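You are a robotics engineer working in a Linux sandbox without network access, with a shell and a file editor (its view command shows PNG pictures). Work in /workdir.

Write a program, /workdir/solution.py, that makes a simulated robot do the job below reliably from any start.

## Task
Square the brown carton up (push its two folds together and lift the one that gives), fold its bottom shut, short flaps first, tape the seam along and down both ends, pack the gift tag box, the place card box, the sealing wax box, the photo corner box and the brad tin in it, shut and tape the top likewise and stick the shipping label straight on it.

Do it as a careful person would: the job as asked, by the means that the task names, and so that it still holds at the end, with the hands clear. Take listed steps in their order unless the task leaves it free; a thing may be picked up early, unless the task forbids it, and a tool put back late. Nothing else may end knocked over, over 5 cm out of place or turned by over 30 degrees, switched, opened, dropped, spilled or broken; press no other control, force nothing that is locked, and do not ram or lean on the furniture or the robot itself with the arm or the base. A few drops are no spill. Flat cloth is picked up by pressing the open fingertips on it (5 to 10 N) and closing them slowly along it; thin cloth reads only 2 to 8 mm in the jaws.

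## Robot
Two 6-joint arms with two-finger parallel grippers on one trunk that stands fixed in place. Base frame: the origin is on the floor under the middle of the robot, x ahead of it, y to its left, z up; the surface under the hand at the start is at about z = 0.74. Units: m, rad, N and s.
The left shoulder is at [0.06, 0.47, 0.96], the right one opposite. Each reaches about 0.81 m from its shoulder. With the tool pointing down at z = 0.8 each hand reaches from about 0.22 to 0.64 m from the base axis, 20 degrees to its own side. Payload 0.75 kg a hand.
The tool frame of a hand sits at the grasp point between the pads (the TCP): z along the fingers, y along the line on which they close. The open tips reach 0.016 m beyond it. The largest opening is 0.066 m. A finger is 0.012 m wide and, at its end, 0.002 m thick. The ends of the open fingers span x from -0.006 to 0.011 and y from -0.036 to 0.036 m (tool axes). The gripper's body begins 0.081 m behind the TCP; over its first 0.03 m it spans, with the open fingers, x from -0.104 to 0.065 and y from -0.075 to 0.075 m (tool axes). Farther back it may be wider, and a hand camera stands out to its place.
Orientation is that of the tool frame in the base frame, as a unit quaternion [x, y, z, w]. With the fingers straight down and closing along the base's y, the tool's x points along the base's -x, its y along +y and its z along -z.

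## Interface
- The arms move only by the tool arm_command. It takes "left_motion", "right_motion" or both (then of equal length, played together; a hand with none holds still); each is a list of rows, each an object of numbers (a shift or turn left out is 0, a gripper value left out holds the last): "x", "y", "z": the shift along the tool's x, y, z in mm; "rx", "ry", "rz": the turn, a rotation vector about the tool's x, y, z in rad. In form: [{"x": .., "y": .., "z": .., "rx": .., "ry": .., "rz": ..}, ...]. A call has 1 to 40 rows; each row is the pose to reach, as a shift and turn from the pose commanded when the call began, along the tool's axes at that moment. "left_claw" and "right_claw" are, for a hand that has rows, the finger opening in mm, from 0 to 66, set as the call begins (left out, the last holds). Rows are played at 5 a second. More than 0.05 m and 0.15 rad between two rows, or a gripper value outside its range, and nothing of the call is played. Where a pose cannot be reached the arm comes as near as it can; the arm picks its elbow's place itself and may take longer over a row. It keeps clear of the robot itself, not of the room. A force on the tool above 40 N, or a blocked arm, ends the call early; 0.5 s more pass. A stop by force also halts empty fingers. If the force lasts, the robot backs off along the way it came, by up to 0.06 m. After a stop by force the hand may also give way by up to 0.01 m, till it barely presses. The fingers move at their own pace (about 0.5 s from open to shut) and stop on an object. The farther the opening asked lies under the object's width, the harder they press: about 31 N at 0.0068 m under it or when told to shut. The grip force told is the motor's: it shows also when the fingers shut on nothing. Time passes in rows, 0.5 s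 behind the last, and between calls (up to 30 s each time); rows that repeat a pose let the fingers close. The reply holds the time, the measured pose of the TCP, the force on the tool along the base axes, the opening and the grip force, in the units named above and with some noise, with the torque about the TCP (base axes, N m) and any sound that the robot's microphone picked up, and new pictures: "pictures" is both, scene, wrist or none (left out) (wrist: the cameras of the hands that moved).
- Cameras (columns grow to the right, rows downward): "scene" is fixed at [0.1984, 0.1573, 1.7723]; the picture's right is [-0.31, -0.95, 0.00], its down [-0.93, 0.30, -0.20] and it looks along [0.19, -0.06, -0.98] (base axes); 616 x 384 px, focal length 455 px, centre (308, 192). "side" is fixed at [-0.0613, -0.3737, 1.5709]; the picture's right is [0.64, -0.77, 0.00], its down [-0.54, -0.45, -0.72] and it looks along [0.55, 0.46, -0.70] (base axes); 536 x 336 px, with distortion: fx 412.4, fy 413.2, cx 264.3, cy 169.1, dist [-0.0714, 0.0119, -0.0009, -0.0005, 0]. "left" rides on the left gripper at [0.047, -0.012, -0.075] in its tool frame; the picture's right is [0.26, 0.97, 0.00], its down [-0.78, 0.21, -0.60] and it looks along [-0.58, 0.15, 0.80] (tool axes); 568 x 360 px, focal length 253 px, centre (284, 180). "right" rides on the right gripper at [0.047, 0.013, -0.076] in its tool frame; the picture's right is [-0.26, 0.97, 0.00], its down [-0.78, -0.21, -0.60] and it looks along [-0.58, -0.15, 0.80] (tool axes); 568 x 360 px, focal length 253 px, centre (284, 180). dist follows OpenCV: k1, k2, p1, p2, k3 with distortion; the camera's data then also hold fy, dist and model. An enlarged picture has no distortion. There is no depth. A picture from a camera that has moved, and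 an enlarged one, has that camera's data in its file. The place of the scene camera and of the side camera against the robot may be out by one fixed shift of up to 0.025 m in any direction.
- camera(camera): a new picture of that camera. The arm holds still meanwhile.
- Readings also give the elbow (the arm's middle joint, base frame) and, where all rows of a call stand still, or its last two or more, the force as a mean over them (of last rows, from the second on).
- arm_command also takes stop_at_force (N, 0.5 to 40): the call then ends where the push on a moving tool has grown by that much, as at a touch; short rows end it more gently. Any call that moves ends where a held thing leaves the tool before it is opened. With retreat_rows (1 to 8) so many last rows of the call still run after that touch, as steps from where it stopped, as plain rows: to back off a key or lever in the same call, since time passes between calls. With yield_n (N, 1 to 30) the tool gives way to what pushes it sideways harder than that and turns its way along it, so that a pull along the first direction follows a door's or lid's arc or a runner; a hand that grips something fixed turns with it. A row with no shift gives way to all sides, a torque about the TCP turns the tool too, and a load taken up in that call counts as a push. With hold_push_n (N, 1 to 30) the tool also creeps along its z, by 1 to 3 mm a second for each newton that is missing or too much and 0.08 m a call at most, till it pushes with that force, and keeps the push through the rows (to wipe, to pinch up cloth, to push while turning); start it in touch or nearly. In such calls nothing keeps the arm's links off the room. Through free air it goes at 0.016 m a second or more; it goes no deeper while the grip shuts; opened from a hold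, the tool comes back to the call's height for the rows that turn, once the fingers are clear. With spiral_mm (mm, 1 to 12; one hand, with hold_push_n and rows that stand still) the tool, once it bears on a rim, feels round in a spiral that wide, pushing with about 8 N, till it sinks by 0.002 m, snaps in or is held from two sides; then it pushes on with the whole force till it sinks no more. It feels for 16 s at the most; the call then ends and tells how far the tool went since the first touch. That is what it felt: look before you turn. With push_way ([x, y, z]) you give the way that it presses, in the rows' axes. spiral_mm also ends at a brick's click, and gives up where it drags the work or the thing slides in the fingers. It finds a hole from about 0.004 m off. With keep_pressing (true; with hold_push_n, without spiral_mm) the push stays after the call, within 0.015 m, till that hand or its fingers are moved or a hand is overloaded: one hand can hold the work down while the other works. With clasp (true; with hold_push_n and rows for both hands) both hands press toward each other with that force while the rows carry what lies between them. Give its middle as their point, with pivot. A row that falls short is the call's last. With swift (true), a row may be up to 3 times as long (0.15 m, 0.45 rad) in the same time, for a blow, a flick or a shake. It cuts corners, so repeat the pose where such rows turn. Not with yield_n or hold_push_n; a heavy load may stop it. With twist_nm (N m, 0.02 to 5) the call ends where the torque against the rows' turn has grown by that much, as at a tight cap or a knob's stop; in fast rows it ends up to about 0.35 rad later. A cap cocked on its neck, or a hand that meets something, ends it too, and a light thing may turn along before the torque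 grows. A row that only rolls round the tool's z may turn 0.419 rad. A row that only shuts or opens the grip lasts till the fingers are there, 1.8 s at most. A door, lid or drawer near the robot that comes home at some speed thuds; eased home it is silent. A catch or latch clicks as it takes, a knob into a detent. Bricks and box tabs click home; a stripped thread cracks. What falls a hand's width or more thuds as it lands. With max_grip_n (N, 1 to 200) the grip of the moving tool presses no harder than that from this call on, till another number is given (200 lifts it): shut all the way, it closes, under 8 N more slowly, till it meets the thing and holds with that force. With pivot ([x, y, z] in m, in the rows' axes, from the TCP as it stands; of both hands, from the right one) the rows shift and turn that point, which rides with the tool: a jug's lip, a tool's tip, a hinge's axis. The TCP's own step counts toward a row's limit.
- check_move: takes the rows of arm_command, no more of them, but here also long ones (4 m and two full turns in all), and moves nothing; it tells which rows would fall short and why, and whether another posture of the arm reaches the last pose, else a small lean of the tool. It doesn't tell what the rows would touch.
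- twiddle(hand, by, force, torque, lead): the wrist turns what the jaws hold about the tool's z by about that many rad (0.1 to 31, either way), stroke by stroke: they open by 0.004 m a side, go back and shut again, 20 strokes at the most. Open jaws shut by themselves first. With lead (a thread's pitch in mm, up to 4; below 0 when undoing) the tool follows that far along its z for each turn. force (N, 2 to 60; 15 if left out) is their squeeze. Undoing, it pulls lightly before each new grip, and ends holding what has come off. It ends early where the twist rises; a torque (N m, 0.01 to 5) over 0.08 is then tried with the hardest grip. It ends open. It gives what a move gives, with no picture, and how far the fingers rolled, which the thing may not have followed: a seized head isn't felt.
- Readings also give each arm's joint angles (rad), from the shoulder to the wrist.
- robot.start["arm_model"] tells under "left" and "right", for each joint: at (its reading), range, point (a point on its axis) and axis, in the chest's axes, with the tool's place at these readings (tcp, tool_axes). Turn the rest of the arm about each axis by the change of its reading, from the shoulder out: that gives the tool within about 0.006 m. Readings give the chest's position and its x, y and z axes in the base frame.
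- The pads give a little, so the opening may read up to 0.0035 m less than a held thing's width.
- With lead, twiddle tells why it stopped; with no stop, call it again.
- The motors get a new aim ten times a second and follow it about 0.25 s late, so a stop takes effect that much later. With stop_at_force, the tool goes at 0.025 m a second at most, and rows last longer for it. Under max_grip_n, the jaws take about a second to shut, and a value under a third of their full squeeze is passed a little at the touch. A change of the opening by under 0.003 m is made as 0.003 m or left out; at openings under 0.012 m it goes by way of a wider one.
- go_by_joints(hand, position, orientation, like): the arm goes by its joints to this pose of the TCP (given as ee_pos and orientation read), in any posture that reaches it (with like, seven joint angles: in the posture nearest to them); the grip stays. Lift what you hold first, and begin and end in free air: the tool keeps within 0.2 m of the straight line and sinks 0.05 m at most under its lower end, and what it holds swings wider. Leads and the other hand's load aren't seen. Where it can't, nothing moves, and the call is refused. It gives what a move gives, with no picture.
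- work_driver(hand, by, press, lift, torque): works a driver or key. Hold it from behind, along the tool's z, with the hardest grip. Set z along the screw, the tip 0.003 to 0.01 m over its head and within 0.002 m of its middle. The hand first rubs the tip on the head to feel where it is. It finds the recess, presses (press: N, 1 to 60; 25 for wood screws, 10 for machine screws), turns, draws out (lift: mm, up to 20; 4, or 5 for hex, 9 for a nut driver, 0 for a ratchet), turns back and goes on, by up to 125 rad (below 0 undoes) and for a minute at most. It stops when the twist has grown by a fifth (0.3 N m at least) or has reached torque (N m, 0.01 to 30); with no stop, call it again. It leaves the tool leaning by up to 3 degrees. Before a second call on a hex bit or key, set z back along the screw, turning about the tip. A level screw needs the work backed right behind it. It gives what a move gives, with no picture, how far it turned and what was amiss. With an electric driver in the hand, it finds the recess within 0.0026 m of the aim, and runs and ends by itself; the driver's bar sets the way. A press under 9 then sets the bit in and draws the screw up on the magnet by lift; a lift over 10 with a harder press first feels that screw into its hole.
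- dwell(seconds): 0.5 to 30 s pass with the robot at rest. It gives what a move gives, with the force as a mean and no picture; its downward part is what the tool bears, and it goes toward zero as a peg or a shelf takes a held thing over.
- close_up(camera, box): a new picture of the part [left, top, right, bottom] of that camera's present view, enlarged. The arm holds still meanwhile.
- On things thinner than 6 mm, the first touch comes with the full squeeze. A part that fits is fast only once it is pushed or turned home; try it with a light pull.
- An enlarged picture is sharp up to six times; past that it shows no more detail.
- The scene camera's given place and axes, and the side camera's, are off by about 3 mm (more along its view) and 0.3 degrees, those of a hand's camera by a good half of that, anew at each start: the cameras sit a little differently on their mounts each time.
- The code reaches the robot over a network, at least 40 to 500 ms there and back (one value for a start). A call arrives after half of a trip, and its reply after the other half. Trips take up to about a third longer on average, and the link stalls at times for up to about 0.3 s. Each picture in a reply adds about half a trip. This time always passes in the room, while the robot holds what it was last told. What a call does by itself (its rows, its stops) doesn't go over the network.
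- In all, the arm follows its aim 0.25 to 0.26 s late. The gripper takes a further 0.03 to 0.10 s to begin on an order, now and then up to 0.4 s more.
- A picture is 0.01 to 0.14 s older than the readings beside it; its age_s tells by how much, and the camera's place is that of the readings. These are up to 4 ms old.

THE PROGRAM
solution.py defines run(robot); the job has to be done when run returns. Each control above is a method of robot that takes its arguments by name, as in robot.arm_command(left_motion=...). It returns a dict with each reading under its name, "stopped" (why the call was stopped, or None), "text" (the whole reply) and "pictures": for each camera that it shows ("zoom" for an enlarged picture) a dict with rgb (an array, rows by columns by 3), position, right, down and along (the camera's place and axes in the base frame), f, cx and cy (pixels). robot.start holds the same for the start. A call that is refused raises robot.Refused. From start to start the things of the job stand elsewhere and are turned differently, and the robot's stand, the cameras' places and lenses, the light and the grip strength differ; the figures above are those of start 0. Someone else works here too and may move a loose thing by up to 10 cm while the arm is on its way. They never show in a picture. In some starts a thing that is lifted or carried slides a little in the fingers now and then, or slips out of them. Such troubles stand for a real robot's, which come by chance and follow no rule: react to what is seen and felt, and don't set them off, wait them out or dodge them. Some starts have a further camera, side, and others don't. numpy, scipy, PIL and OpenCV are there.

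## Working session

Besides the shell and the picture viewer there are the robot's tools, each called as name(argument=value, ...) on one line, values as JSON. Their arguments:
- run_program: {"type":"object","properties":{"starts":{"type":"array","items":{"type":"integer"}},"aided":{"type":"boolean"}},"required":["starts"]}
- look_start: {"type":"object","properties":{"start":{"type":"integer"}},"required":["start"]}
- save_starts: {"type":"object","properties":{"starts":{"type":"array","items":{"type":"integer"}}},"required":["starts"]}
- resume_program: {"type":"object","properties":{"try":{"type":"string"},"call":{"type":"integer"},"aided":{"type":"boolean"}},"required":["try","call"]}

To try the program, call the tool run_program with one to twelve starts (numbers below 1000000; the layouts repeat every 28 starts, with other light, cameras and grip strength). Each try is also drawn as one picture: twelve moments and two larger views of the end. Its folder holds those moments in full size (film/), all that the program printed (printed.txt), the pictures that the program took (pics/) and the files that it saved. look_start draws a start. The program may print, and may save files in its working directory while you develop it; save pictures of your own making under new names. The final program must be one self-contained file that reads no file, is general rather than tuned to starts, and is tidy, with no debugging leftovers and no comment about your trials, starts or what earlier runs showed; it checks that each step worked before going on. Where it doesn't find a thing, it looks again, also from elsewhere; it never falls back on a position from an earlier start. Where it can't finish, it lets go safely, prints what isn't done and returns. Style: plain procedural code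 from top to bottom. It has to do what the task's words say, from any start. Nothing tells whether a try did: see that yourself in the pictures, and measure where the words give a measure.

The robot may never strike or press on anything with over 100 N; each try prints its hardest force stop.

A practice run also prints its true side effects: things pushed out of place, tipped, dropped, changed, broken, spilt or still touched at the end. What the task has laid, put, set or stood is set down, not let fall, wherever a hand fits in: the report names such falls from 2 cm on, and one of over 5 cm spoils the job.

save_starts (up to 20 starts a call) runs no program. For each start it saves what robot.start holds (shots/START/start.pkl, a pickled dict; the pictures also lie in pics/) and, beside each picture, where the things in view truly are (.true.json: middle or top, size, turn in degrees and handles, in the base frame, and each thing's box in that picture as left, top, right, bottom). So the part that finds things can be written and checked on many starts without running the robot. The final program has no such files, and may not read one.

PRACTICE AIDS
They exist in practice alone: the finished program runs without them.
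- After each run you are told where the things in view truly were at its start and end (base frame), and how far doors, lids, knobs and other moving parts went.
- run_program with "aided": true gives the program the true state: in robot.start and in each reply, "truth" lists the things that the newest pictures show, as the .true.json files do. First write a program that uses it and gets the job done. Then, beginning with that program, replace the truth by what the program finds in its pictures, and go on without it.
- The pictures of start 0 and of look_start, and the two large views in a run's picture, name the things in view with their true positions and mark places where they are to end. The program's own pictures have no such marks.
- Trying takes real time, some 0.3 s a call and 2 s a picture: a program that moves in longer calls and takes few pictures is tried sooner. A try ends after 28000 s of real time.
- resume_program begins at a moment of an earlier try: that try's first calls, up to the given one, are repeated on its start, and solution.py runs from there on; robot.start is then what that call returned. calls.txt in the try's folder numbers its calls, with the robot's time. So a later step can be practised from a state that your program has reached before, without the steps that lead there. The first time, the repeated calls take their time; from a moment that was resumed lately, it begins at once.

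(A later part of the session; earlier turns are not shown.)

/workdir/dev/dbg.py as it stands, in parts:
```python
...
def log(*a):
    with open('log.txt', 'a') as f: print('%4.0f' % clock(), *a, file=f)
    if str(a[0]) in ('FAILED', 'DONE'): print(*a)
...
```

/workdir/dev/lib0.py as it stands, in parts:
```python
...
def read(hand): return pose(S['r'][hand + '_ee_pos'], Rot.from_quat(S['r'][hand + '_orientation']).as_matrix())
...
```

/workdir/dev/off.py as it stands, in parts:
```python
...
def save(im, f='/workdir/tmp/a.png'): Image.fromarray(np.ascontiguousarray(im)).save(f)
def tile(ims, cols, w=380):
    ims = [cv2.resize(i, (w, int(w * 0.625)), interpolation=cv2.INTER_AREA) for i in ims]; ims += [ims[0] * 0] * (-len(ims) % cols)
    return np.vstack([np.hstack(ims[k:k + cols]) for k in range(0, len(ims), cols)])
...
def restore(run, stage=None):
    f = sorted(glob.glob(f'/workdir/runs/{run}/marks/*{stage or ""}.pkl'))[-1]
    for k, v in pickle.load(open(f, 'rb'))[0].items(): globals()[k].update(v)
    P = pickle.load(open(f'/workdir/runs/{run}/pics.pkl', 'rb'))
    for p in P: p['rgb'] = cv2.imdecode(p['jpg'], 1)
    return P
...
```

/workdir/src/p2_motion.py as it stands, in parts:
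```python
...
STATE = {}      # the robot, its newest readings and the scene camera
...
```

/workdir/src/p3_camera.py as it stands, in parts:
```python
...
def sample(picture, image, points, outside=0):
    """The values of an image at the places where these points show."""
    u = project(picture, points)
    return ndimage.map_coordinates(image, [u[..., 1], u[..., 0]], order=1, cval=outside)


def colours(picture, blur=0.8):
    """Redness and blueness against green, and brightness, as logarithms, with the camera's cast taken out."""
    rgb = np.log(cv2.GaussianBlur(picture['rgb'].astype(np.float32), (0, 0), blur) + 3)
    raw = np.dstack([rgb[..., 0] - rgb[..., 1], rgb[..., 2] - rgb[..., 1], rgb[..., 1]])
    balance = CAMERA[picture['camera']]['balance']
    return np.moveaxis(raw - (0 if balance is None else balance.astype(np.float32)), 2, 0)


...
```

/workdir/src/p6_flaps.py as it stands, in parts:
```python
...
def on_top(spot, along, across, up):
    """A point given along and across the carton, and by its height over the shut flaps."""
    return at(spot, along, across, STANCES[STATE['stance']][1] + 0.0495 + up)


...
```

```bash
cd /workdir && sed -n 150,300p src/p4_seeing.py; cat dev/dbg.py; cat mk; cat dev/off.py
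```

```text
        BLOCKS[name] = [part_of(spot, 0, 0, 0.052, 0.022, 0.802, turn) for turn in (0, 45, 90, 135)] + [
            part_of(spot, -0.126, -0.027, 0.066, 0.012, 0.784), part_of(spot, 0.075, -0.043, 0.045, 0.03, 0.798)]
    elif name == 'label':
        BLOCKS['feeder'] = [part_of(spot, 0.026, 0, 0.062, 0.062, LABEL_HEIGHT)]
    elif name == 'tray':
        BLOCKS[name] = [part_of(spot, 0, 0, 0.145, 0.1, 0.752)]
    else:
        length, breadth, height, _ = ITEMS[name]
        BLOCKS[name] = [part_of(spot, 0, 0, length / 2, breadth / 2, TRAY_FLOOR + height)]


def look_for(name, guess=None, reach=0.13, swing=40):
    """Find a thing with the scene camera: first widely, then close up; if need be once more, with the hands away."""
    guess = SPOT[name] if guess is None else guess
    size = np.abs(np.vstack([points for _, points in shape_of(name)[0]])[:, :2]).max()
    for wider in (0, 0.1):
        spot = find(name, look_at(around(guess, reach + wider + size / 2), 0), guess, reach + wider, swing)[0]
        picture = look_at(np.vstack([apply(placed(spot), points) for _, points in shape_of(name)[0]]), 0.04)
        spot, match = find(name, picture, spot, 0.03, 8)
        if match > 0.3:
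            return remember(name, spot)
        park(*[hand for hand in SIDE if not len(ARM[hand]['held'])])
    raise Failed(f'the {name} is not to be seen')


def apart(a, b):
    """How far two spots are from each other, a degree counting as 2 mm."""
    return np.linalg.norm(np.subtract(a[:2], b[:2])) + 0.002 * abs(a[2] - b[2])


def still_in_view(name, hand):
    """From over a thing, see whether it has stayed where it was: with the hand's camera or, in doubt, the scene camera."""
    before = SPOT[name]
    for look in (lambda: take(hand), lambda: look_at(around(before, 0.1), 0)):
        spot, match = find(name, look(), before)
        along, across, _ = np.abs(apply(inverse(placed(before)), np.r_[spot[:2], 0]))
        if match > 0.15 and along < 0.012 and across < 0.005 and abs(spot[2] - before[2]) < 8:
            return True
    return False


def find_leaflet():
    """Keep clear of the leaflet that stands on the far side of the mat: all that is white there."""
    mat = STATE['mat']
    picture = CAMERA['scene']['whole']
    spots = corners(mat[0] + np.arange(0.05, 0.3, 0.005), mat[1] + np.arange(-0.24, 0.24, 0.005), (TABLE,))
    white = spots[sample(picture, ndimage.minimum_filter(share(picture, 'white'), 3), spots) > 0.5]
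    if len(white) < 50:
        return
    near, turn = max((np.percentile((white[:, :2] - mat) @ heading(t)[:2], 0.5), t) for t in range(-30, 31, 3))
    BLOCKS['leaflet'] = [part_of((*mat, turn), near + 0.1 + 0.3 * rise, 0, 0.1, 0.22, TABLE + rise + 0.09) for rise in (0, 0.09, 0.18)]


def carton_parts(stance, x):
    """The carton's panels. x holds its spot, the angle between its walls and how far each flap of the open end is shut."""
    if stance == 'flat':
        return [(1, apply(placed(x), corners((-0.185, 0.185), (-0.123, 0.123), (TABLE, TABLE + 0.009))))]
    axes, middle = STANCES[stance]
    side = BREADTH * heading(min(x[3], 91) if stance == 'lying' else x[3])
    ring = np.array([-LENGTH * X - side, LENGTH * X - side, LENGTH * X + side, -LENGTH * X + side]) / 2
    T = placed(x, middle - (stance == 'lying') * (BREADTH - side[1]) / 2) @ pose([0, 0, 0], axes)
    panels = []
    for k in range(4):
        edge = ring[[k, (k + 1) % 4]]
        inward = np.cross(Z, unit(edge[1] - edge[0]))
        hinge = edge + 0.004 * unit(edge[1] - edge[0]) * [[1], [-1]]
        panels.append(np.vstack([edge + HEIGHT / 2 * Z, edge - HEIGHT / 2 * Z]))
        for end, angle in ((1, x[4 + k] * DEG), (-1, np.pi / 2 * STATE['taped'])):
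            out = FLAP[k % 2] * (end * Z * np.cos(angle) + inward * np.sin(angle))
            panels.append(np.vstack([hinge, hinge + out]) + end * HEIGHT / 2 * Z)
    return [(1, apply(T, panel)) for panel in panels]


def card_clue(picture):
    """Where a picture shows the carton. Before the mat, all that is brown is taken for it."""
    mat = paint(picture, [(1, corners(*[m + np.array([0.01 - s / 2, s / 2 - 0.01]) for m, s in zip(STATE['mat'], MAT_SIZE)], (TABLE,)))])
    others = paint(picture, [(1, apply(placed(spot), corners((-a - 0.004, a + 0.004), (-b - 0.004, b + 0.004), (TABLE, top))))
                             for name in ('tray', 'tape gun') for spot, a, b, top in BLOCKS.get(name, [])])
    first = CAMERA['scene']['whole']
    behind = sample(first, share(first, 'card'), on_plane(picture, np.stack(np.indices(mat.shape)[::-1], -1), TABLE))
    brown = np.where(mat, share(picture, 'card wood orange'), share(picture, 'card') * (1 - behind) - 0.4 * share(picture, 'wood'))
    return brown * (others == 0) - share(picture, 'mat green blue') - 0.5 * share(picture, 'white')


def fit_carton(pictures, stance, guess, reach, swing):
    """The carton's spot, wall angle and flap angles in these pictures, and how well it matches there: as a mean and in sum."""
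    clues = [[card_clue(picture)] for picture in pictures]
    area = sum(np.count_nonzero(paint(picture, carton_parts(stance, guess))) for picture in pictures)
    spread = np.array([10] + [20] * 4)

    def score(x):
        if abs(x[2] - guess[2]) > swing + 15:
            return -np.inf
        parts = carton_parts(stance, x)
        seen = sum(agreement(picture, parts, fields)[0] for picture, fields in zip(pictures, clues))
        return seen / area - 0.002 * np.sum(((x - guess)[3:] / spread) ** 2)

    x = guess
    if reach:
        x = scan(pictures[0], lambda y: carton_parts(stance, y), clues[0], guess, reach, np.arange(-swing, swing + 1, 6))
    x = climb(score, x, [0.008, 0.008, 4] + [0] * 5, 2)
    x = climb(score, x, [0.004, 0.004, 2] + [8 * (stance != 'flat')] * 5, 4)
    total, match = agreement(pictures[0], carton_parts(stance, x), clues[0])
    return x, match, total


def at(spot, along, across, z):
    """A point given along the carton (to the left), across it (away from the robot) and by its height."""
    return np.r_[spot[:2], z] + along * heading(spot[2]) + across * heading(spot[2] - 90)


def expect_carton(stance, spot, flaps=None, wall=90):
    """Note how the carton rests. Its flaps count from the right-hand wall's end on: long, short, long, short."""
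    SPOT['carton'] = np.r_[spot[:3], wall, SPOT['carton'][4:] if flaps is None else flaps]
    STATE['stance'] = stance
    body = apply(inverse(placed(spot)), np.vstack([points for _, points in carton_parts(stance, SPOT['carton'])]))
    low, high = body.min(0), body.max(0)
    BLOCKS['carton'] = [part_of(spot, *(low + high)[:2] / 2, *(high - low)[:2] / 2, high[2])]


def see_carton(reach=0.12, swing=18, walls=()):
    """Find the carton near where it is expected. Gives its spot, its walls' angle and its flaps' angles."""
    stance, guess = STATE['stance'], SPOT['carton']
    for wider in (0, 0.1):
        picture = look_at(around(guess, 0.14 + reach / 2 + wider, BLOCKS['carton'][0][3]), 0)
        seen, match, _ = max((fit_carton([picture], stance, np.r_[guess[:3], wall, guess[4:]], reach + wider, swing + 300 * wider)
                              for wall in walls or guess[3:4]), key=lambda fit: fit[2])
        if np.linalg.norm((seen - guess)[:2]) > 0.04:
            picture = look_at(around(seen, 0.18, BLOCKS['carton'][0][3]), 0)
            seen, match, _ = fit_carton([picture], stance, np.r_[seen[:4], guess[4:]], 0, 0)
        if match > 0.35:
            expect_carton(stance, seen, wall=seen[3])
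            return seen
        park(*[hand for hand in SIDE if not len(ARM[hand]['held'])])
    raise Failed('the carton is not to be seen')


def look_round():
    """Find all the things of the job."""
    x, y = STATE['mat']
    STATE['taped'] = False
    look_for('tape gun', (x, y - 0.28, 0), 0.2)
    look_for('label', (x - 0.05, y - 0.45, 0), 0.2, 56)
    picture = look_at(around((x - 0.03, y + 0.35), 0.2), 0)
    for name in ITEMS:
        remember(name, find(name, picture, (x - 0.03, y + 0.35, 0), 0.22, 40)[0])
    remember('tray', find('tray', picture, np.r_[np.median([SPOT[name][:2] for name in ITEMS], 0), 0], 0.08, 16)[0])
    find_leaflet()
    BLOCKS.pop('unknown', None)
    expect_carton('flat', (x - 0.04, y, 90), np.zeros(4))
    see_carton(0.2, 42)


# ================================================================== development overlay
import pickle, os, glob, time, traceback, json
from PIL import Image
np.set_printoptions(precision=3, suppress=True, linewidth=220, legacy='1.25')
DEV = dict(calls=0, truth={}, pics=[], shows=[], t0=time.time(), stage='')
_call, _take, _fit_carton, _find, _play, _hop = call, take, fit_carton, find, play, hop
def clock(): return STATE['readings'].get('clock', 0)
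def log(*a):
    with open('log.txt', 'a') as f: print('%4.0f' % clock(), *a, file=f)
    if str(a[0]) in ('FAILED', 'DONE'): print(*a)
def call(control, **k):
    DEV['calls'] += 1
    try: r = _call(control, **k)
    except STATE['robot'].Refused as e:
        DEV['calls'] -= 1; log('REFUSED', control, k.get('hand'), str(e)[:150], np.round(joints(k.get('hand', 'right')), 2), np.round(k.get('like', []), 2)); raise
    for t in r.get('truth') or []: DEV['truth'][t['name']] = dict(t, when=DEV['calls'])
    if r.get('stopped'): log('STOP', control, r['stopped'][:75], *[f"{h[0]} {np.round(apply(actual(h), FINGERTIP) * 1000).astype(int)} F{np.round(r[h + '_wrist_force']).astype(int)}" for h in SIDE])
    elif 'short by' in r.get('text', ''): log('SHORT', [s for s in r['text'].split('\n') if 'short by' in s][0][:110])
    for s in r.get('text', '').split('\n'):
        if s.startswith('heard'): log(s[:70])
    return r
def take(name, box=None):
    p = _take(name, box); p['n'] = len(DEV['pics']); DEV['last'] = p
    DEV['pics'].append(dict({k: v for k, v in p.items() if k != 'rgb'}, jpg=cv2.imencode('.webp', p['rgb'], [cv2.IMWRITE_WEBP_QUALITY, 98])[1], stage=DEV['stage'], clock=clock(), tools={h: actual(h) for h in SIDE}, spots=dict(SPOT)))
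    return p
def show(p, parts, text):
    im = p['rgb'].copy()
    if parts:
        L = paint(p, parts); im[cv2.dilate(L, np.ones((2, 2), np.uint8)) != cv2.erode(L, np.ones((2, 2), np.uint8))] = (255, 0, 255)
    cv2.putText(im, f"{p.get('n')} t{clock():.0f} {text}", (4, 22), 0, 0.7, (255, 255, 0), 2)
    DEV['shows'].append(1); Image.fromarray(im).save('show_%03d.jpg' % len(DEV['shows']), quality=88)
def fresh(name):
    t = DEV['truth'].get(name); return t if t and t['when'] >= DEV['calls'] - 1 else None
def flaps():
    return {n.split()[2][0] + n.split()[3][0]: round(t['now']) for n, t in DEV['truth'].items() if n.endswith(('flap', 'left wall')) and fresh(n) and abs(t.get('now', 0)) > 3}
def fit_carton(pictures, stance, guess, reach, swing):
    x, m, tot = _fit_carton(pictures, stance, guess, reach, swing); t = fresh('brown carton')
    log('carton', pictures[0]['n'], stance, np.round(x[:2] * 1000).astype(int), np.round(x[2], 1), np.round(x[3:]).astype(int), 'm%.2f' % m, 'd', np.round((x - guess)[:2] * 1000).astype(int), flaps() or '')
    show(pictures[0], carton_parts(stance, x), stance); return x, m, tot
def find(name, picture, guess, reach=0.0, swing=0):
    s, m = _find(name, picture, guess, reach, swing)
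    if reach < 0.1 or m < 0.45 or DEV['stage'] != 'look_round' or name in ITEMS:
        if DEV['stage'] != 'look_round' or m < 0.45 or name in ('tape gun', 'label', 'tray'):
            log(name, picture['camera'], picture['n'], np.round(s[:2] * 1000).astype(int), np.round(s[2], 1), 'm%.2f' % m)
            show(picture, [(k, apply(placed(s), q)) for k, q in shape_of(name)[0]], name)
    return s, m
def play(paths, hold=0, **o):
    _play(paths, hold, **o)
    with open('moves.txt', 'a') as f:
        for h in paths: print('%6.1f' % clock(), DEV['calls'], h[0], np.round(apply(aim(h), FINGERTIP) * 1000).astype(int), 'err', np.round((apply(actual(h), FINGERTIP) - apply(aim(h), FINGERTIP)) * 1000, 1), 'push', np.round(ARM[h]['push'][1], 0), 'F', np.round(STATE['readings'][h + '_wrist_force']), 'w%.1f' % (width(h) * 1000), file=f)
def true_gun():
    t = DEV['truth'].get('blue tape gun')
    if not t or t['when'] < DEV['calls'] - 3: return None
    T = inverse(actual('right')); c, h = [apply(T, p) for p in (t['centre'], t['handles'][0])]
    f = lambda x: np.r_[apply(gripped(x), [0.1405, 0.0505, 0]) - c, apply(gripped(x), [0.235, 0.033, 0]) - h]
    from scipy.optimize import least_squares
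    return least_squares(f, np.zeros(4)).x
_see_grip, _taped = see_grip, taped
def grip_log(tag):
    x = true_gun(); T = actual('right'); c = SPOT['carton']; F = inverse(pose(on_top(c, 0, 0, 0), rot(Z, c[2] * DEG)))
    log(tag, 'F%.0f' % STATE['readings']['right_grip_force'], 'seat', np.round(GUN['seat'], 1), 'w%.1f' % (width('right') * 1000), 'roller', np.round(apply(F, (T @ gripped(GUN['seat']))[:3, 3]) * 1000).astype(int), *([] if x is None else ['true', np.round(x, 1), np.round(apply(F, (T @ gripped(x))[:3, 3]) * 1000).astype(int)]))
    return x
def see_grip():
    r = _see_grip(); x = grip_log('grip %d' % (len(DEV['pics']) - 2)); p = DEV['last']; show(p, gun_parts(p, actual('right') @ gripped(GUN['seat'])), 'gun')
    if x is not None: DEV['pics'][-2].update(truth=x, width=width('right'))
    return r
def watch():
    if DEV['truth']: show(look_at(apply(actual('right') @ gripped(GUN['seat']), GUN_BODY), 0.02), None, 'watch')
    grip_log('watch')
def taped(p, places):
    v = _taped(p, places); log('taped', p['camera'], p['n'], v.mean(1))
    show(p, [(1, np.array([on_top(SPOT['carton'], a, c, u) for a, u in (places[0], places[-1]) for c in (-0.024, 0.024)]))], 'tape %s' % v.mean(1)); return v
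def peek(points, text='', margin=0.03): show(look_at(np.atleast_2d(points), margin), None, text)
KEEP = ['STATE', 'ARM', 'BLOCKS', 'CAMERA', 'MOUNT', 'SPOT', 'PLACE'] + [n for n in ('GUN', 'PACKED') if n in globals()]
def mark(name):
    robot = STATE.pop('robot'); os.makedirs('marks', exist_ok=True)
    for c in CAMERA.values():
        if 'whole' in c: c['whole'].pop('shares', None)
    STATE['readings'].pop('pictures', None)
    pickle.dump(({k: globals()[k] for k in KEEP}, DEV['calls']), open(f'marks/{clock():07.1f}_{name}.pkl', 'wb')); STATE['robot'] = robot
    log('MARK', name, 'call', DEV['calls'], 'real %.0f' % (time.time() - DEV['t0']))
def attempt(step):
    try: step()
    except Exception as why:
        log('FAILED', DEV['stage'], step.__name__, type(why).__name__, str(why)[:80], [f'{f.name}:{f.lineno}' for f in traceback.extract_tb(why.__traceback__)][1:]); return str(why)
def run(robot):
    begin(robot); first = 0; names = [s.__name__ for s, _ in STEPS]; names = [n + (str(names[:i].count(n) + 1) if n in names[:i] else '') for i, n in enumerate(names)]
    if robot.start.get('clock', 1) > 0:
        f = [f for f in glob.glob(f'/workdir/runs/{RESUME[0]}/marks/*_{RESUME[1]}.pkl')][0]; saved, DEV['calls'] = pickle.load(open(f, 'rb'))
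        for k, v in saved.items(): globals()[k].update(v)
        STATE['robot'] = robot; STATE.setdefault('doubts', []); STATE['readings'].update(robot.start); first = names.index(RESUME[1]) if RESUME[1] in names else int(saved['STATE'].get('next', 4)); log('resumed', f, robot.start.get('clock'))
    try:
        if 'experiment' in globals(): return experiment()
        for (step, _), name in zip(STEPS[first:], names[first:]):
            DEV['stage'] = name
            if name == UNTIL: break
            if name != 'calibrate': mark(name)
            for _ in range(4):
                if not attempt(step): break
                for _ in range(3):
                    if not attempt(let_go): break
            else: return
            if step.__name__ == 'calibrate': log('offsets', *[np.round(ARM[h]['offset'] / DEG, 1) for h in SIDE], 'mat', STATE['mat'])
        else: DEV['stage'] = 'end'; STATE['next'] = len(STEPS)
        mark(DEV['stage'])
        log('DONE', STATE['doubts'])
    finally:
        pickle.dump(DEV['pics'], open('pics.pkl', 'wb'))
#!/bin/bash
# ./mk final | ./mk [try stage] [until]   (dev build)
cd /workdir
if [ "$1" = final ]; then cat src/p*.py > solution.py
else cat src/p*.py dev/dbg.py > solution.py; [ -f tmp/extra.py ] && cat tmp/extra.py >> solution.py; echo "RESUME = ('$1', '$2'); UNTIL = '$3'" >> solution.py
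 [ -n "$2" ] && grep "MARK $2 " runs/$1/log.txt; fi
python3 -m py_compile solution.py && python3 -m pyflakes solution.py 2>/dev/null | grep -v "imported but unused\|redefinition" | head; true
import sys, pickle, glob, time
from PIL import Image
for _f in sorted(glob.glob('/workdir/src/p*.py')): exec(compile(open(_f).read(), _f, 'exec'))
np.set_printoptions(precision=4, suppress=True, linewidth=200)
for h in SIDE: ARM[h] = dict(offset=np.zeros(6), q=HOME.copy(), way=np.zeros(6), bias=np.zeros(6), lag=LAG.copy(), seen=[], load=NO_FORCE, push=NO_FORCE, held=np.zeros((0, 3)), opening=0.066)
DBG = False
def conv(name, shot, q=None):
    p = dict(camera=name, rgb=shot['rgb'], f=shot['f'], centre=np.array([shot['cx'], shot['cy']]) - 0.5, told=pose(shot['position'], frame(shot['along'], np.asarray(shot['right']))), joints=q)
    CAMERA.setdefault(name, dict(error=np.eye(4), balance=None)); p['pose'] = camera_pose(p); return p
def save(im, f='/workdir/tmp/a.png'): Image.fromarray(np.ascontiguousarray(im)).save(f)
def tile(ims, cols, w=380):
    ims = [cv2.resize(i, (w, int(w * 0.625)), interpolation=cv2.INTER_AREA) for i in ims]; ims += [ims[0] * 0] * (-len(ims) % cols)
    return np.vstack([np.hstack(ims[k:k + cols]) for k in range(0, len(ims), cols)])
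def calib(run, views=None, verbose=True):
    CAMERA.clear()
    for h in SIDE: ARM[h]['offset'] = np.zeros(6); MOUNT[h] = np.eye(4)
    d = pickle.load(open(run + '/data.pkl', 'rb')); t = time.time()
    P = {k: conv('scene', d[k]) for k in ('scene', 'mat', 'gun', 'tray')}; CAMERA['scene']['whole'] = P['scene']
    V = [conv(h, s, q) for i, (h, q, s) in enumerate(d['views']) if views is None or i % 6 in views]
    balance_on_mat([P['mat']])
    for h in SIDE: balance_on_mat([v for v in V if v['camera'] == h])
    mat = find_mat(P['scene'])
    for v in V + [P['mat']]: v['marks'] = grid_marks(v)
    R = {h: calibrate_arm(h, [v for v in V if v['camera'] == h], mat) for h in SIDE}
    grid = join_arms({h: R[h][0] for h in SIDE}); s = calibrate_scene(P['mat'], V, mat, grid)
    for p in P.values(): p['pose'] = camera_pose(p)
    if verbose:
        print(run[5:], 'L', np.round(ARM['left']['offset'] / DEG, 1), 'R', np.round(ARM['right']['offset'] / DEG, 1), 'grid', np.round(grid % 0.05 * 1000, 1), 'apart', np.round(wrap(R['left'][0] - R['right'][0], .05) * 1000), 'scene', np.round((P['mat']['pose'] - P['mat']['told'])[:3, 3] * 1000), round(s, 2), 'good', [int(R[h][1]) for h in SIDE], 't%.0f' % (time.time() - t))
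    return d, P, V, grid
def rect(p, z, x0, x1, y0, y1, res=0.0005, grid=0.02):
    xs = np.arange(x1, x0, -res); ys = np.arange(y1, y0, -res)
    u = project(p, corners(xs, ys, (z,))).reshape(len(xs), len(ys), 2).astype(np.float32)
    im = cv2.remap(p['rgb'], u[..., 0], u[..., 1], cv2.INTER_CUBIC)
    for x in np.arange(np.ceil(x0 / grid) * grid, x1, grid) if grid else []:
        r = int(round((x1 - x) / res)); im[r:r + 1, ::5] = (255, 255, 0); cv2.putText(im, f'{x:.2f}', (0, r), 0, 0.35, (255, 255, 0))
    for y in np.arange(np.ceil(y0 / grid) * grid, y1, grid) if grid else []:
        c = int(round((y1 - y) / res)); im[::5, c:c + 1] = (255, 255, 0); cv2.putText(im, f'{y:.2f}', (c, 10), 0, 0.3, (255, 255, 0))
    return im
def restore(run, stage=None):
    f = sorted(glob.glob(f'/workdir/runs/{run}/marks/*{stage or ""}.pkl'))[-1]
    for k, v in pickle.load(open(f, 'rb'))[0].items(): globals()[k].update(v)
    P = pickle.load(open(f'/workdir/runs/{run}/pics.pkl', 'rb'))
    for p in P: p['rgb'] = cv2.imdecode(p['jpg'], 1)
    return P
def outline(p, parts, im=None, c=(255, 0, 255)):
    im = p['rgb'].copy() if im is None else im; L = paint(p, parts); im[cv2.dilate(L, np.ones((2, 2), np.uint8)) != cv2.erode(L, np.ones((2, 2), np.uint8))] = c; return im
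```

```bash
cd /workdir && cat tmp/w1.py; python3 tmp/w1.py 113 60 2>&1 | cut -c1-170 | head -60; cat tmp/q5.py
```

```text
import sys,glob,re,numpy as np,pickle
np.set_printoptions(precision=1,suppress=True,linewidth=200)
for d in sorted(glob.glob(f'/workdir/runs/{sys.argv[1]}*'), key=lambda d:int(d.split('start')[-1])):
    L=open(d+'/log.txt').read().split('\n'); M=open(d+'/moves.txt').read().split('\n')
    rows=[]
    for l in M:
        m=re.match(r'\s*([\d.]+) (\d+) r \[([^\]]*)\] err \[([^\]]*)\] push \[([^\]]*)\] F \[([^\]]*)\]',l)
        if m: rows.append((float(m[1]),)+tuple(np.array(m[k].split(),float) for k in (3,4,5,6)))
    n=0
    for i,r in enumerate(rows):
        if abs(np.linalg.norm(r[3][:2])-2.9)<0.4 and np.linalg.norm(rows[i-1][3])==0:
            t=r[0]; c=[l for l in L if ' carton ' in l and int(l.split()[0])<=t][-1]; m=re.search(r'\[ *(-?\d+) +(-?\d+)\] ([\d.]+)',c); th=np.radians(float(m[3])); a=np.array([np.cos(th),np.sin(th),0])
            g=[l for l in L if ' grip ' in l and int(l.split()[0])<=t+0.5][-1]; w=[l for l in L if 'taped right' in l and int(l.split()[0])>t][:1]
            s=re.findall(r'\[([^\]]*)\]',g); s=[np.array(v.split(),float) for v in s]
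            if n<int(sys.argv[2]): print(d.split('start')[-1], m[1],m[2],m[3][:3], re.search(r'F\d+',g)[0], 'true seat',s[2][[0,2,3]],'true-est',(s[3]-s[1]).astype(int),'err a',np.array([rows[k][2]@a for k in range(i-1,i+4)]),'z',np.array([rows[k][2][2] for k in (i-1,i+2,i+3)]), w[0][w[0].index('['):] if w else '')
            n+=1
1 386 -38 133 F27 true seat [1.8 4.2 1. ] true-est [ 1 -4 -1] err a [-0.6  2.3  2.8  3.5 13.6] z [1.3 1.5 1.6] [1. 1.]
1 387 -34 141 F27 true seat [0.5 4.1 1.8] true-est [ 2 -3  0] err a [-0.3  1.8  2.8  3.7 12.8] z [-0.2 -1.8 -0.5] [1. 1.]
1 383 6 137 F28 true seat [-2.9  0.5  1.4] true-est [ 2 -3  1] err a [-0.3  0.   0.2  0.8 15.3] z [-1.5  2.  -2.9] [1. 1.]
1 385 2 138 F27 true seat [-4.3  3.4  1.7] true-est [ 3 -1 -1] err a [-1.4 -0.1  0.7  1.2 14.6] z [-0.6  0.6 -2.4] [1. 1.]
3 366 36 130 F28 true seat [1.5 2.9 3.1] true-est [ 2 -2 -1] err a [ 0.7  1.7  3.2  5.  16.5] z [ 0.9  2.8 -0.6] [1. 1.]
3 360 46 137 F33 true seat [ 2.  10.   1.9] true-est [ 1 -1  0] err a [-0.5  3.2  4.5  4.9 13.5] z [-1.2  0.8  1.4] [1. 1.]
3 360 31 137 F33 true seat [-0.3  2.5  2.1] true-est [ 0 -2 -3] err a [ 1.9  0.5  0.6  1.3 15.9] z [-1.   0.4 -3. ] [1. 1.]
3 359 32 142 F33 true seat [-0.8  6.4  2.7] true-est [ 0 -2 -2] err a [-1.   0.1 -0.5  0.6 16.3] z [-0.8 -0.7 -5.4] [1. 1.]
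4 394 -44 134 F21 true seat [ 0.9  5.7 -3.7] true-est [ 3  1 -5] err a [-0.4  1.6  3.8  5.7 13. ] z [ 0.6  0.6 -0.6] [1. 1.]
4 389 -34 140 F21 true seat [ 0.1  5.5 -2.6] true-est [ 3 -1 -5] err a [-0.5  1.7  2.8  4.  13.2] z [-0.7  0.3 -0.8] [1. 1.]
4 389 -23 136 F21 true seat [ 0.3  4.8 -3.4] true-est [ 1  2 -4] err a [ 0.9  2.1  2.7  4.1 16.8] z [ 4.4  3.5 -0.6] [1. 1.]
4 394 -25 136 F22 true seat [-0.5  4.9 -3.6] true-est [ 2  2 -5] err a [-0.7  1.1  1.1  2.8 14.5] z [1.6 3.4 0. ] [1. 1.]
6 410 -31 131 F33 true seat [-0.3  0.9 -1.5] true-est [1 0 0] err a [ 0.5  3.8  4.5  6.7 15.6] z [2.4 2.5 3. ] [1. 1.]
6 411 -32 137 F33 true seat [ 0.6 -0.9 -2. ] true-est [ 0 -1  0] err a [ 1.   3.5  5.4  6.7 13.7] z [0.8 6.  6.6] [1. 1.]
7 388 -41 135 F33 true seat [-0.3 -2.3  2.5] true-est [-1 -5  1] err a [ 0.2  3.3  4.8  6.2 15.2] z [-0.6 -0.3 -3.7] [1. 1.]
7 388 -35 141 F32 true seat [ 0.9 -1.3  3.6] true-est [ 0 -5  1] err a [-1.6  4.3  4.5  6.1 14.2] z [-0.5 -3.9 -4.9] [1. 1.]
7 387 -27 135 F33 true seat [-0.2 -1.4  3. ] true-est [ 0 -6  1] err a [-0.7  2.3  2.4  2.5 14.6] z [ 0.6 -1.  -3.6] [1. 1.]
7 392 -30 134 F33 true seat [-0.6  6.2  3.4] true-est [-1 -4  1] err a [-0.1  2.3  2.9  2.9 15.4] z [-1.3 -1.  -1.9] [1. 1.]
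8 393 34 130 F33 true seat [-0.2  3.  -3.9] true-est [3 2 1] err a [-1.2  5.4  6.3  9.1 14.5] z [-2.6 -7.6 -4.6] [0. 0.]
8 394 31 130 F34 true seat [ 0.   2.7 -4.1] true-est [ 2  1 -2] err a [-1.   6.5  8.3 10.5 15.8] z [0.8 3.3 3.4] [0. 0.]
8 394 30 130 F33 true seat [ 0.   4.  -3.8] true-est [ 1  1 -3] err a [-0.8  7.3  8.4 11.  16.4] z [ 0.1 -0.9  0.3] [0. 0.]
8 390 26 136 F33 true seat [ 0.9  4.5 -3. ] true-est [ 1  3 -4] err a [ 0.1  9.3 10.7 12.8 16.1] z [1.8 1.  2. ] [0. 0.]
8 391 25 135 F33 true seat [ 0.7  4.2 -3.7] true-est [ 2  3 -4] err a [ 0.3  9.2 10.2 11.6 16.2] z [-1.  -0.2  1.8] [0. 0.]
8 392 25 135 F30 true seat [ 0.1  6.3 -3. ] true-est [ 2  3 -5] err a [ 0.4  8.6  9.5 11.  16.5] z [-1.3 -2.8 -2.9] [0. 0.]
8 402 37 135 F34 true seat [-1.   3.2 -2.9] true-est [ 2  3 -3] err a [-1.   2.7  2.7  3.5 18. ] z [ 0.1 -0.  -1.5] [1. 1.]
8 403 37 135 F32 true seat [-0.3  2.4 -3.2] true-est [ 1  3 -6] err a [-0.5  3.   3.   3.3 17.4] z [-1.1 -2.8 -5.4] [1. 1.]
8 403 37 135 F33 true seat [-2.8  4.9 -3.4] true-est [ 1  5 -3] err a [-0.6  5.   4.9  5.3 18. ] z [0.2 1.5 1. ] [1. 1.]
8 409 42 138 F33 true seat [ 0.3  6.2 -2.8] true-est [ 1  1 -4] err a [ 0.8  2.8  2.8  4.1 16.7] z [-0.3  4.6  3.2] [1. 1.]
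8 409 42 137 F33 true seat [-1.9  4.2 -2.8] true-est [ 1  3 -3] err a [-0.2  2.4  3.7  4.2 17.9] z [ 0.1 -1.5 -3.1] [1. 1.]
8 409 42 137 F33 true seat [-0.3  6.7 -2.7] true-est [ 0  3 -5] err a [ 0.4  3.4  3.8  4.1 19.4] z [ 1.1 -1.  -0.8] [1. 1.]
9 395 -31 135 F33 true seat [ 4.9  7.1 -0.2] true-est [-1 -1  0] err a [ 0.5  5.5  6.6  8.  13.6] z [ 0.9 -1.4 -0.1] [0. 0.]
9 393 -32 135 F33 true seat [-0.7  2.   0.5] true-est [ 0  0 -2] err a [-0.3  4.9  6.1  7.6 14.3] z [ 1.  -0.3  0.2] [0. 0.]
9 393 -32 135 F33 true seat [-0.4  3.   0.2] true-est [ 0 -1  0] err a [-0.1  5.   7.3  8.4 14.4] z [-1.5 -1.7  0.2] [0. 0.]
9 403 -32 136 F33 true seat [0.8 1.1 0.3] true-est [ 0 -2 -1] err a [ 1.   3.8  4.4  5.7 15.5] z [-1.  -1.4 -1.5] [0.429 0.429]
9 404 -33 137 F33 true seat [-0.9  2.6  0.1] true-est [ 1 -3 -1] err a [-1.3  3.   5.1  5.3 14.6] z [ 0.4 -0.4 -1.5] [1. 1.]
9 413 5 134 F33 true seat [-0.1  1.6  0.4] true-est [ 0 -2 -1] err a [ 0.9  3.9  3.9  4.  15.7] z [-0.6 -0.9 -2.2] [1. 1.]
9 414 7 136 F33 true seat [ 0.7  1.9 -0.1] true-est [ 0 -2  0] err a [-1.   1.6  2.1  2.1 16.4] z [ 0.2 -0.6 -3.6] [1. 1.]
11 382 -23 136 F33 true seat [5.1 6.8 0.9] true-est [ 0 -5  1] err a [ 0.7  2.2  3.2  5.5 15.2] z [ 0.4 -2.  -0.8] [1. 1.]
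11 379 -24 143 F33 true seat [-0.  -0.7  0.3] true-est [0 0 0] err a [ 0.2  2.2  2.7  4.4 15.2] z [0.4 2.5 0.5] [0.857 1.   ]
11 386 -15 135 F33 true seat [-0.   0.2  0.7] true-est [-1 -1 -1] err a [-0.6  2.2  2.   3.2 15.5] z [ 0.2 -1.8 -2.3] [1. 1.]
11 392 -16 139 F33 true seat [0.4 1.6 0.4] true-est [ 0 -2  0] err a [-1.1  1.7  1.5  1.6 14.7] z [1.4 3.  1. ] [1. 1.]
12 388 -37 135 F32 true seat [ 0.  -0.6  1.6] true-est [ 1 -3  1] err a [ 0.8  0.9  3.7  4.  12.9] z [0.3 2.2 0.9] [1. 1.]
12 392 -37 138 F32 true seat [1.7 0.9 1.7] true-est [ 0 -3 -1] err a [ 0.6  1.2  1.7  2.9 13.3] z [-4.  -3.4 -2.9] [1. 1.]
12 384 -26 136 F32 true seat [-0.8 -1.2  1.9] true-est [ 0 -3  1] err a [ 1.   1.3  1.1  1.5 13.9] z [1.9 1.9 0.2] [1. 1.]
12 392 -27 142 F32 true seat [-1.1 -1.5  2. ] true-est [ 0 -1  1] err a [ 0.4 -0.8 -0.7  0.6 17.1] z [ 0.6  0.2 -3.7] [1. 1.]
14 362 42 132 F32 true seat [ 0.1 -4.4  5.8] true-est [ -3 -11   5] err a [-0.8  1.   1.9  3.7 13.3] z [-0.8 -6.2 -4.7] [1. 1.]
14 362 46 136 F33 true seat [ 0.9 -4.9  5.4] true-est [ -3 -10   4] err a [ 1.4  1.5  2.7  4.  14.5] z [-1.2  2.9  1.4] [1. 1.]
14 365 29 138 F33 true seat [-0.8 -4.4  5.4] true-est [-4 -6  4] err a [-0.2  0.1  1.2  1.9 14.9] z [-0.7 -0.4 -2.8] [1. 1.]
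14 377 45 140 F33 true seat [-1.  -4.1  5.1] true-est [-4 -6  5] err a [ 0.3 -1.   0.1  0.3 17.1] z [2.  4.  0.2] [1. 1.]
15 374 37 130 F21 true seat [ 1.2 -0.2 -2.9] true-est [ 0  2 -1] err a [-0.4  3.7  3.5  5.5 14.2] z [-1.  -3.4 -2.2] [1. 1.]
15 369 40 137 F21 true seat [ 0.4 -0.1 -3.8] true-est [ 0 -1  0] err a [-0.5  1.8  3.2  3.1 14.8] z [-0.6 -2.1 -1.7] [1. 1.]
15 377 -3 138 F21 true seat [ 0.6  0.8 -3.9] true-est [1 1 1] err a [ 0.5  0.1  0.5  3.  15.8] z [ 1.2  1.5 -2. ] [1. 1.]
15 384 2 139 F21 true seat [ 0.   1.8 -3.3] true-est [1 0 0] err a [ 1.2  2.4  2.4  3.1 16.2] z [-0.7  4.1 -1.1] [1. 1.]
exec(open('/workdir/dev/off.py').read())
import re
np.set_printoptions(precision=1,suppress=True)
for d in sorted(glob.glob(f'/workdir/runs/{sys.argv[1]}*'), key=lambda d:int(d.split('start')[-1])):
    for k,v in pickle.load(open(glob.glob(d+'/marks/*square_up.pkl')[0],'rb'))[0].items(): globals()[k].update(v)
    L=open(d+'/log.txt').read().split('\n'); rows=[]
    tend=min([int(l.split()[0]) for l in L if 'MARK stand_on' in l]+[1e9])
    for l in open(d+'/moves.txt'):
        m=re.match(r'\s*([\d.]+) (\d+) (.) \[([^\]]*)\] err \[([^\]]*)\]',l)
        if m and float(m[1])<tend: rows.append((float(m[1]),int(m[2]),m[3],np.array(m[4].split(),float),np.array(m[5].split(),float)))
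    n=0; last=0
    for i,r in enumerate(rows[:-1]):
        if r[2]=='l' and abs(r[3][2]-745.3)<0.9 and rows[i+1][1]==r[1] and abs(rows[i-1][3][2]-743.3)<0.9 and rows[i-1][2]=='l' and rows[i-2][2]!='x':
            R=rows[i+1]; prev=[q for q in rows[:i] if q[2]=='r'][-1]
            c=[l for l in L if ' carton ' in l and int(l.split()[0])<=r[0]][-1]; m=re.search(r'\[ *(-?\d+) +(-?\d+)\] ([\d.]+)',c); spot=np.array([float(m[1])/1000,float(m[2])/1000,float(m[3])]); a=heading(spot[2])
            after=[l for l in L if ' carton ' in l and int(l.split()[0])>r[0]][0]
            out=[]
            for hand in SIDE:
                ARM[hand]['q']=HOME.copy(); way=choose(hand, fold_ways(spot, hand), 0, ('table', 'carton'), 0.04); q=nearest(hand,way[-1],ease(hand,way)[1])
                pts,ax,T=links(hand,q); J=np.cross(ax,apply(T,FINGERTIP)-pts).T; C=J@np.diag(1/STIFFNESS)@J.T; v=C@(SIDE[hand]*a)*18000
                out.append(np.array([v@a,v@heading(spot[2]-90),v[2]]))
            n+=1
            if n<=int(sys.argv[2]): print(d.split('start')[-1],'%3.0f'%r[0],m[1],m[2],m[3],'Rz %.1f>%.1f'%(prev[3][2]+prev[4][2],R[3][2]+R[4][2]),'Lz %.1f'%(r[3][2]+r[4][2]),'errL',np.array([r[4]@a,r[4]@heading(spot[2]-90),r[4][2]]),'errR',np.array([R[4]@a,R[4]@heading(spot[2]-90),R[4][2]]),'model',*out, 'OK' if 'lying' in after else 'no')
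```

```bash
cd /workdir && cat tmp/q3.py; grep -h "taped scene" runs/113_start*/log.txt | awk '{print $5,$6,$7}' | sort | uniq -c; grep "taped" runs/113_start8/log.txt | head -30; sed -n 1,110p src/p3_camera.py
```

```text
exec(open('/workdir/dev/off.py').read())
import re
for run,st in (('110_start0','lay_strip2'),('110_start1','lay_strip2'),('110_start2','lay_strip2'),('110_start2','lay_strip4')):
    P=restore(run,st); 
    for l in open(f'/workdir/runs/{run}/log.txt'):
        m=re.search(r'taped (\w+) (\d+) ([\d.]+)',l)
        if not m: continue
        p=P[int(m[2])]
        if (p['stage'] in('lay_strip3','lay_strip4'))!=(st=='lay_strip4'): continue
        SPOT['carton']=p['spots']['carton']
        pl=[(a,0) for a in np.arange(-0.105,0.02,0.01)] if m[1]=='scene' else [(-LENGTH/2,u) for u in np.arange(-0.032,-0.007,0.004)]
        v=taped(p,pl); print(run,m[1],m[2],m[3],'new',v.all(0).mean() if m[1]=='scene' else v.any(0).mean(), '| untaped', taped(p,[(a,0) for a in (0.075,0.085,0.095,0.105)]).mean(1) if m[1]=='scene' and p['stage'] in ('lay_strip','lay_strip3') else '')
     12 [0. 0.] 
     41 [1. 1.] 
1700 taped scene 154 [0. 0.]
1706 taped right 155 [0. 0.]
1810 taped scene 178 [0. 0.]
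1815 taped right 179 [0. 0.]
1924 taped scene 202 [0. 0.]
1929 taped right 203 [0. 0.]
2095 taped scene 234 [0. 0.]
2100 taped right 235 [0. 0.]
2206 taped scene 258 [0. 0.]
2212 taped right 259 [0. 0.]
2317 taped scene 282 [0. 0.]
2322 taped right 283 [0. 0.]
2741 taped scene 341 [0. 0.]
2746 taped right 342 [1. 1.]
2854 taped scene 365 [0. 0.]
2859 taped right 366 [1. 1.]
2965 taped scene 389 [0. 0.]
2970 taped right 390 [1. 1.]
3143 taped scene 421 [0. 0.]
3148 taped right 422 [1. 1.]
3256 taped scene 445 [0. 0.]
3261 taped right 446 [1. 1.]
3368 taped scene 469 [0. 0.]
3373 taped right 470 [1. 1.]


# ------------------------------------------------------------------ cameras

CAMERA = {}     # for each camera: the correction of its pose, and its colour balance
MAT_SIZE, MAT_GRID, MAT_TOP = (0.45, 0.6), 0.05, TABLE + 0.0005
MAT_COLOUR = np.array([-0.35, -0.27, np.log(135)])
SURVEY = [[0.6, 0.2, 1.6, 0.0, 1.45, -0.5], [1.2, 0.6, 1.4, -0.8, 1.3, -1.2], [1.0, 0.3, 1.45, 0.4, 1.4, 0.9],
          [0.2, 0.3, 2.1, 2.0, 0.8, 1.4], [1.2, 0.7, 1.3, 2.0, -0.9, 1.3], [0.2, 0.4, 1.9, -1.9, -0.9, -2.3]]


def camera_pose(picture):
    """Where a picture was truly taken from."""
    name, told = picture['camera'], picture['told']
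    if name in SIDE:
        q = picture['joints']
        return forward(name, q + ARM[name]['offset']) @ inverse(nominal(name, q)) @ told @ CAMERA[name]['error']
    return told @ CAMERA[name]['error']


def take(name, box=None):
    """A picture from a camera, or an enlarged part of one."""
    if box is None:
        shot = call('camera', camera=name)['pictures'][name]
    else:
        shot = call('close_up', camera=name, box=[int(round(v)) for v in box])['pictures']['zoom']
    picture = dict(camera=name, rgb=np.asarray(shot['rgb']), f=shot['f'], centre=np.array([shot['cx'], shot['cy']]) - 0.5,
                   told=pose(shot['position'], frame(shot['along'], np.asarray(shot['right']))),
                   joints=joints(name) if name in SIDE else None)
    CAMERA.setdefault(name, dict(error=np.eye(4), balance=None))
    picture['pose'] = camera_pose(picture)
    if box is None:
        CAMERA[name]['whole'] = picture
    return picture


def project(picture, points):
    p = (np.asarray(points, float) - picture['pose'][:3, 3]) @ picture['pose'][:3, :3]
    return picture['centre'] + picture['f'] * p[..., :2] / np.maximum(p[..., 2:], 0.01)


def look_at(points, margin=0.03):
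    """An enlarged picture of these points from the scene camera."""
    whole = CAMERA['scene']['whole']
    size = np.array(whole['rgb'].shape[1::-1])
    u = project(whole, points)
    pad = margin * whole['f'] / np.linalg.norm(np.mean(points, 0) - whole['pose'][:3, 3])
    half = size / 2 * np.clip(((np.ptp(u, axis=0) + 2 * pad) / size).max(), 1 / 6, 1)
    middle = np.clip((u.min(0) + u.max(0)) / 2, half, size - half)
    return take('scene', np.r_[middle - half, middle + half])


def sample(picture, image, points, outside=0):
    """The values of an image at the places where these points show."""
    u = project(picture, points)
    return ndimage.map_coordinates(image, [u[..., 1], u[..., 0]], order=1, cval=outside)


def colours(picture, blur=0.8):
    """Redness and blueness against green, and brightness, as logarithms, with the camera's cast taken out."""
    rgb = np.log(cv2.GaussianBlur(picture['rgb'].astype(np.float32), (0, 0), blur) + 3)
    raw = np.dstack([rgb[..., 0] - rgb[..., 1], rgb[..., 2] - rgb[..., 1], rgb[..., 1]])
    balance = CAMERA[picture['camera']]['balance']
    return np.moveaxis(raw - (0 if balance is None else balance.astype(np.float32)), 2, 0)


def is_mat(picture):
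    red, blue, light = colours(picture, 1.5)
    return (red < -0.13) & (red > -0.62) & (blue < -0.11) & (light > 3.3)


def balance_on_mat(pictures):
    CAMERA[pictures[0]['camera']]['balance'] = None
    seen = np.hstack([colours(p, 1.5)[:, ndimage.binary_erosion(is_mat(p), iterations=2)] for p in pictures])
    if seen.shape[1] < 500:
        raise Failed('the cutting mat is not to be seen')
    CAMERA[pictures[0]['camera']]['balance'] = np.median(seen, axis=1) - MAT_COLOUR


def grid_marks(picture, most=700):
    """Points on the mat's bold lines, as rays in the camera's axes, and the lines' directions there."""
    grey = np.log(picture['rgb'].astype(np.float32).sum(2) + 10)

    def slope(order, sigma=1.0):
        return ndimage.gaussian_filter(grey, sigma, order=order)

    xx, yy, xy = slope((0, 2)), slope((2, 0)), slope((1, 1))
    bend = (xx + yy) / 2 - np.hypot((xx - yy) / 2, xy)
    double = np.where(bend < 0, bend ** 2, 0) * np.exp(1j * np.arctan2(2 * xy, xx - yy))
    along = np.angle(ndimage.gaussian_filter(double.real, 2) + 1j * ndimage.gaussian_filter(double.imag, 2)) / 2
    nx, ny = -np.sin(along), np.cos(along)
    off = -(slope((0, 1)) * nx + slope((1, 0)) * ny) / np.minimum(bend, -1e-6)
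    inside = ndimage.binary_erosion(ndimage.binary_closing(is_mat(picture), iterations=2), iterations=3)
    v, u = np.nonzero(inside & (np.abs(off) < 0.6) & (bend < -0.004))
    bold = np.argsort(bend[v, u])[:int(0.35 * len(u))]
    pick = bold[::len(bold) // most + 1]
    v, u = v[pick], u[pick]
    spots = np.c_[u + (off * nx)[v, u], v + (off * ny)[v, u]]
    return (np.c_[(spots - picture['centre']) / picture['f'], np.ones(len(u))],
            np.c_[np.cos(along[v, u]), np.sin(along[v, u]), np.zeros(len(u))])


def on_mat(picture, rays):
    """Where rays meet the mat, and how far away that is."""
    C = camera_pose(picture)
    d = rays @ C[:3, :3].T
    reach = (C[2, 3] - MAT_TOP) / np.maximum(-d[:, 2], 0.05)
    return C[:2, 3] + d[:, :2] * reach[:, None], reach
```

```bash
cd /workdir && cat > tmp/q6.py <<'E'
exec(open('/workdir/dev/off.py').read())
import re
np.set_printoptions(precision=2,suppress=True,linewidth=200)
ims=[]
for d in sorted(glob.glob('/workdir/runs/113_start*'), key=lambda d:int(d.split('start')[-1])):
    run=d.split('/')[-1]
    try: P=restore(run,'lay_strip')
    except IndexError: continue
    seen=set()
    for l in open(d+'/log.txt'):
        m=re.search(r'taped (scene) (\d+) (.*)',l)
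        if not m: continue
        p=P[int(m[2])]
        if p['stage'] in seen or p['stage'] not in ('lay_strip','lay_strip3'): continue
        seen.add(p['stage']); STATE['stance']='upright' if p['stage']=='lay_strip3' else 'inverted'
        sp=p['spots']['carton']; C=colours(p)
        def t(al,ac): return np.array([[np.median(sample(p,c,[on_top(sp,a,x,0) for a in al for x in side*np.array(ac)],np.nan)) for c in C] for side in (1,-1)])
        al=np.arange(-0.1,0.02,0.01); un=np.arange(0.07,0.105,0.01)
        print(run[9:],p['stage'][-1],m[3],'tape-card',(t(al,[.008,.012,.016])-t(al,[.045,.055])).ravel(),'bare',(t(un,[.008,.012,.016])-t(un,[.045,.055])).ravel())
        if run[9:] in('8','9'): ims.append(p['rgb'])
save(tile(ims,2,500))
E
python3 tmp/q6.py
```

```text
1 p [1. 1.] tape-card [ 0.19 -0.31 -0.13  0.19 -0.32 -0.14] bare [-0.   -0.01 -0.    0.   -0.   -0.  ]
1 3 [1. 1.] tape-card [ 0.16 -0.24 -0.08  0.17 -0.24 -0.09] bare [-0.01  0.01 -0.    0.01  0.    0.01]
3 p [1. 1.] tape-card [ 0.16 -0.32 -0.1   0.18 -0.34 -0.12] bare [-0.    0.   -0.01 -0.   -0.    0.01]
3 3 [1. 1.] tape-card [ 0.17 -0.29 -0.08  0.16 -0.3  -0.09] bare [ 0.   -0.   -0.02 -0.01  0.01  0.02]
4 p [1. 1.] tape-card [ 0.2  -0.5  -0.15  0.21 -0.48 -0.16] bare [ 0.01  0.   -0.02  0.   -0.    0.01]
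4 3 [1. 1.] tape-card [ 0.2  -0.46 -0.14  0.2  -0.46 -0.15] bare [ 0.    0.01 -0.02 -0.    0.01  0.03]
6 p [1. 1.] tape-card [ 0.15 -0.35 -0.1   0.15 -0.35 -0.1 ] bare [-0.   -0.   -0.01 -0.    0.01  0.02]
7 p [1. 1.] tape-card [ 0.17 -0.39 -0.12  0.17 -0.39 -0.12] bare [-0.   -0.   -0.01 -0.    0.01  0.01]
7 3 [1. 1.] tape-card [ 0.17 -0.37 -0.11  0.17 -0.35 -0.1 ] bare [-0.   -0.01 -0.02 -0.    0.    0.01]
8 p [0. 0.] tape-card [0.04 0.05 0.12 0.05 0.04 0.1 ] bare [ 0.    0.   -0.01 -0.    0.    0.01]
8 3 [0. 0.] tape-card [0.01 0.1  0.18 0.02 0.08 0.14] bare [ 0.01 -0.01  0.   -0.01  0.01  0.02]
9 p [1. 1.] tape-card [ 0.19 -0.33 -0.12  0.19 -0.33 -0.13] bare [-0.   -0.   -0.01  0.    0.01  0.02]
9 3 [1. 1.] tape-card [ 0.15 -0.21 -0.05  0.15 -0.22 -0.07] bare [-0.   -0.   -0.01 -0.01  0.    0.03]
11 p [1. 1.] tape-card [ 0.18 -0.46 -0.15  0.19 -0.46 -0.15] bare [-0.    0.   -0.   -0.    0.01  0.02]
11 3 [1. 1.] tape-card [ 0.18 -0.45 -0.13  0.18 -0.44 -0.14] bare [-0.   -0.01 -0.01 -0.    0.    0.01]
12 p [1. 1.] tape-card [ 0.19 -0.35 -0.13  0.19 -0.37 -0.14] bare [ 0.01  0.   -0.02 -0.01  0.    0.02]
12 3 [1. 1.] tape-card [ 0.18 -0.3  -0.11  0.18 -0.32 -0.12] bare [ 0.   -0.01 -0.02 -0.01  0.01  0.01]
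14 p [1. 1.] tape-card [ 0.19 -0.52 -0.15  0.19 -0.53 -0.16] bare [-0.   -0.    0.   -0.01  0.01  0.03]
14 3 [1. 1.] tape-card [ 0.17 -0.53 -0.14  0.17 -0.52 -0.14] bare [ 0.   -0.01 -0.01 -0.01  0.01  0.02]
15 p [1. 1.] tape-card [ 0.17 -0.39 -0.12  0.18 -0.4  -0.13] bare [ 0.01  0.   -0.02 -0.   -0.01  0.01]
15 3 [1. 1.] tape-card [ 0.18 -0.45 -0.12  0.18 -0.46 -0.13] bare [ 0.    0.   -0.01 -0.    0.01  0.01]
```

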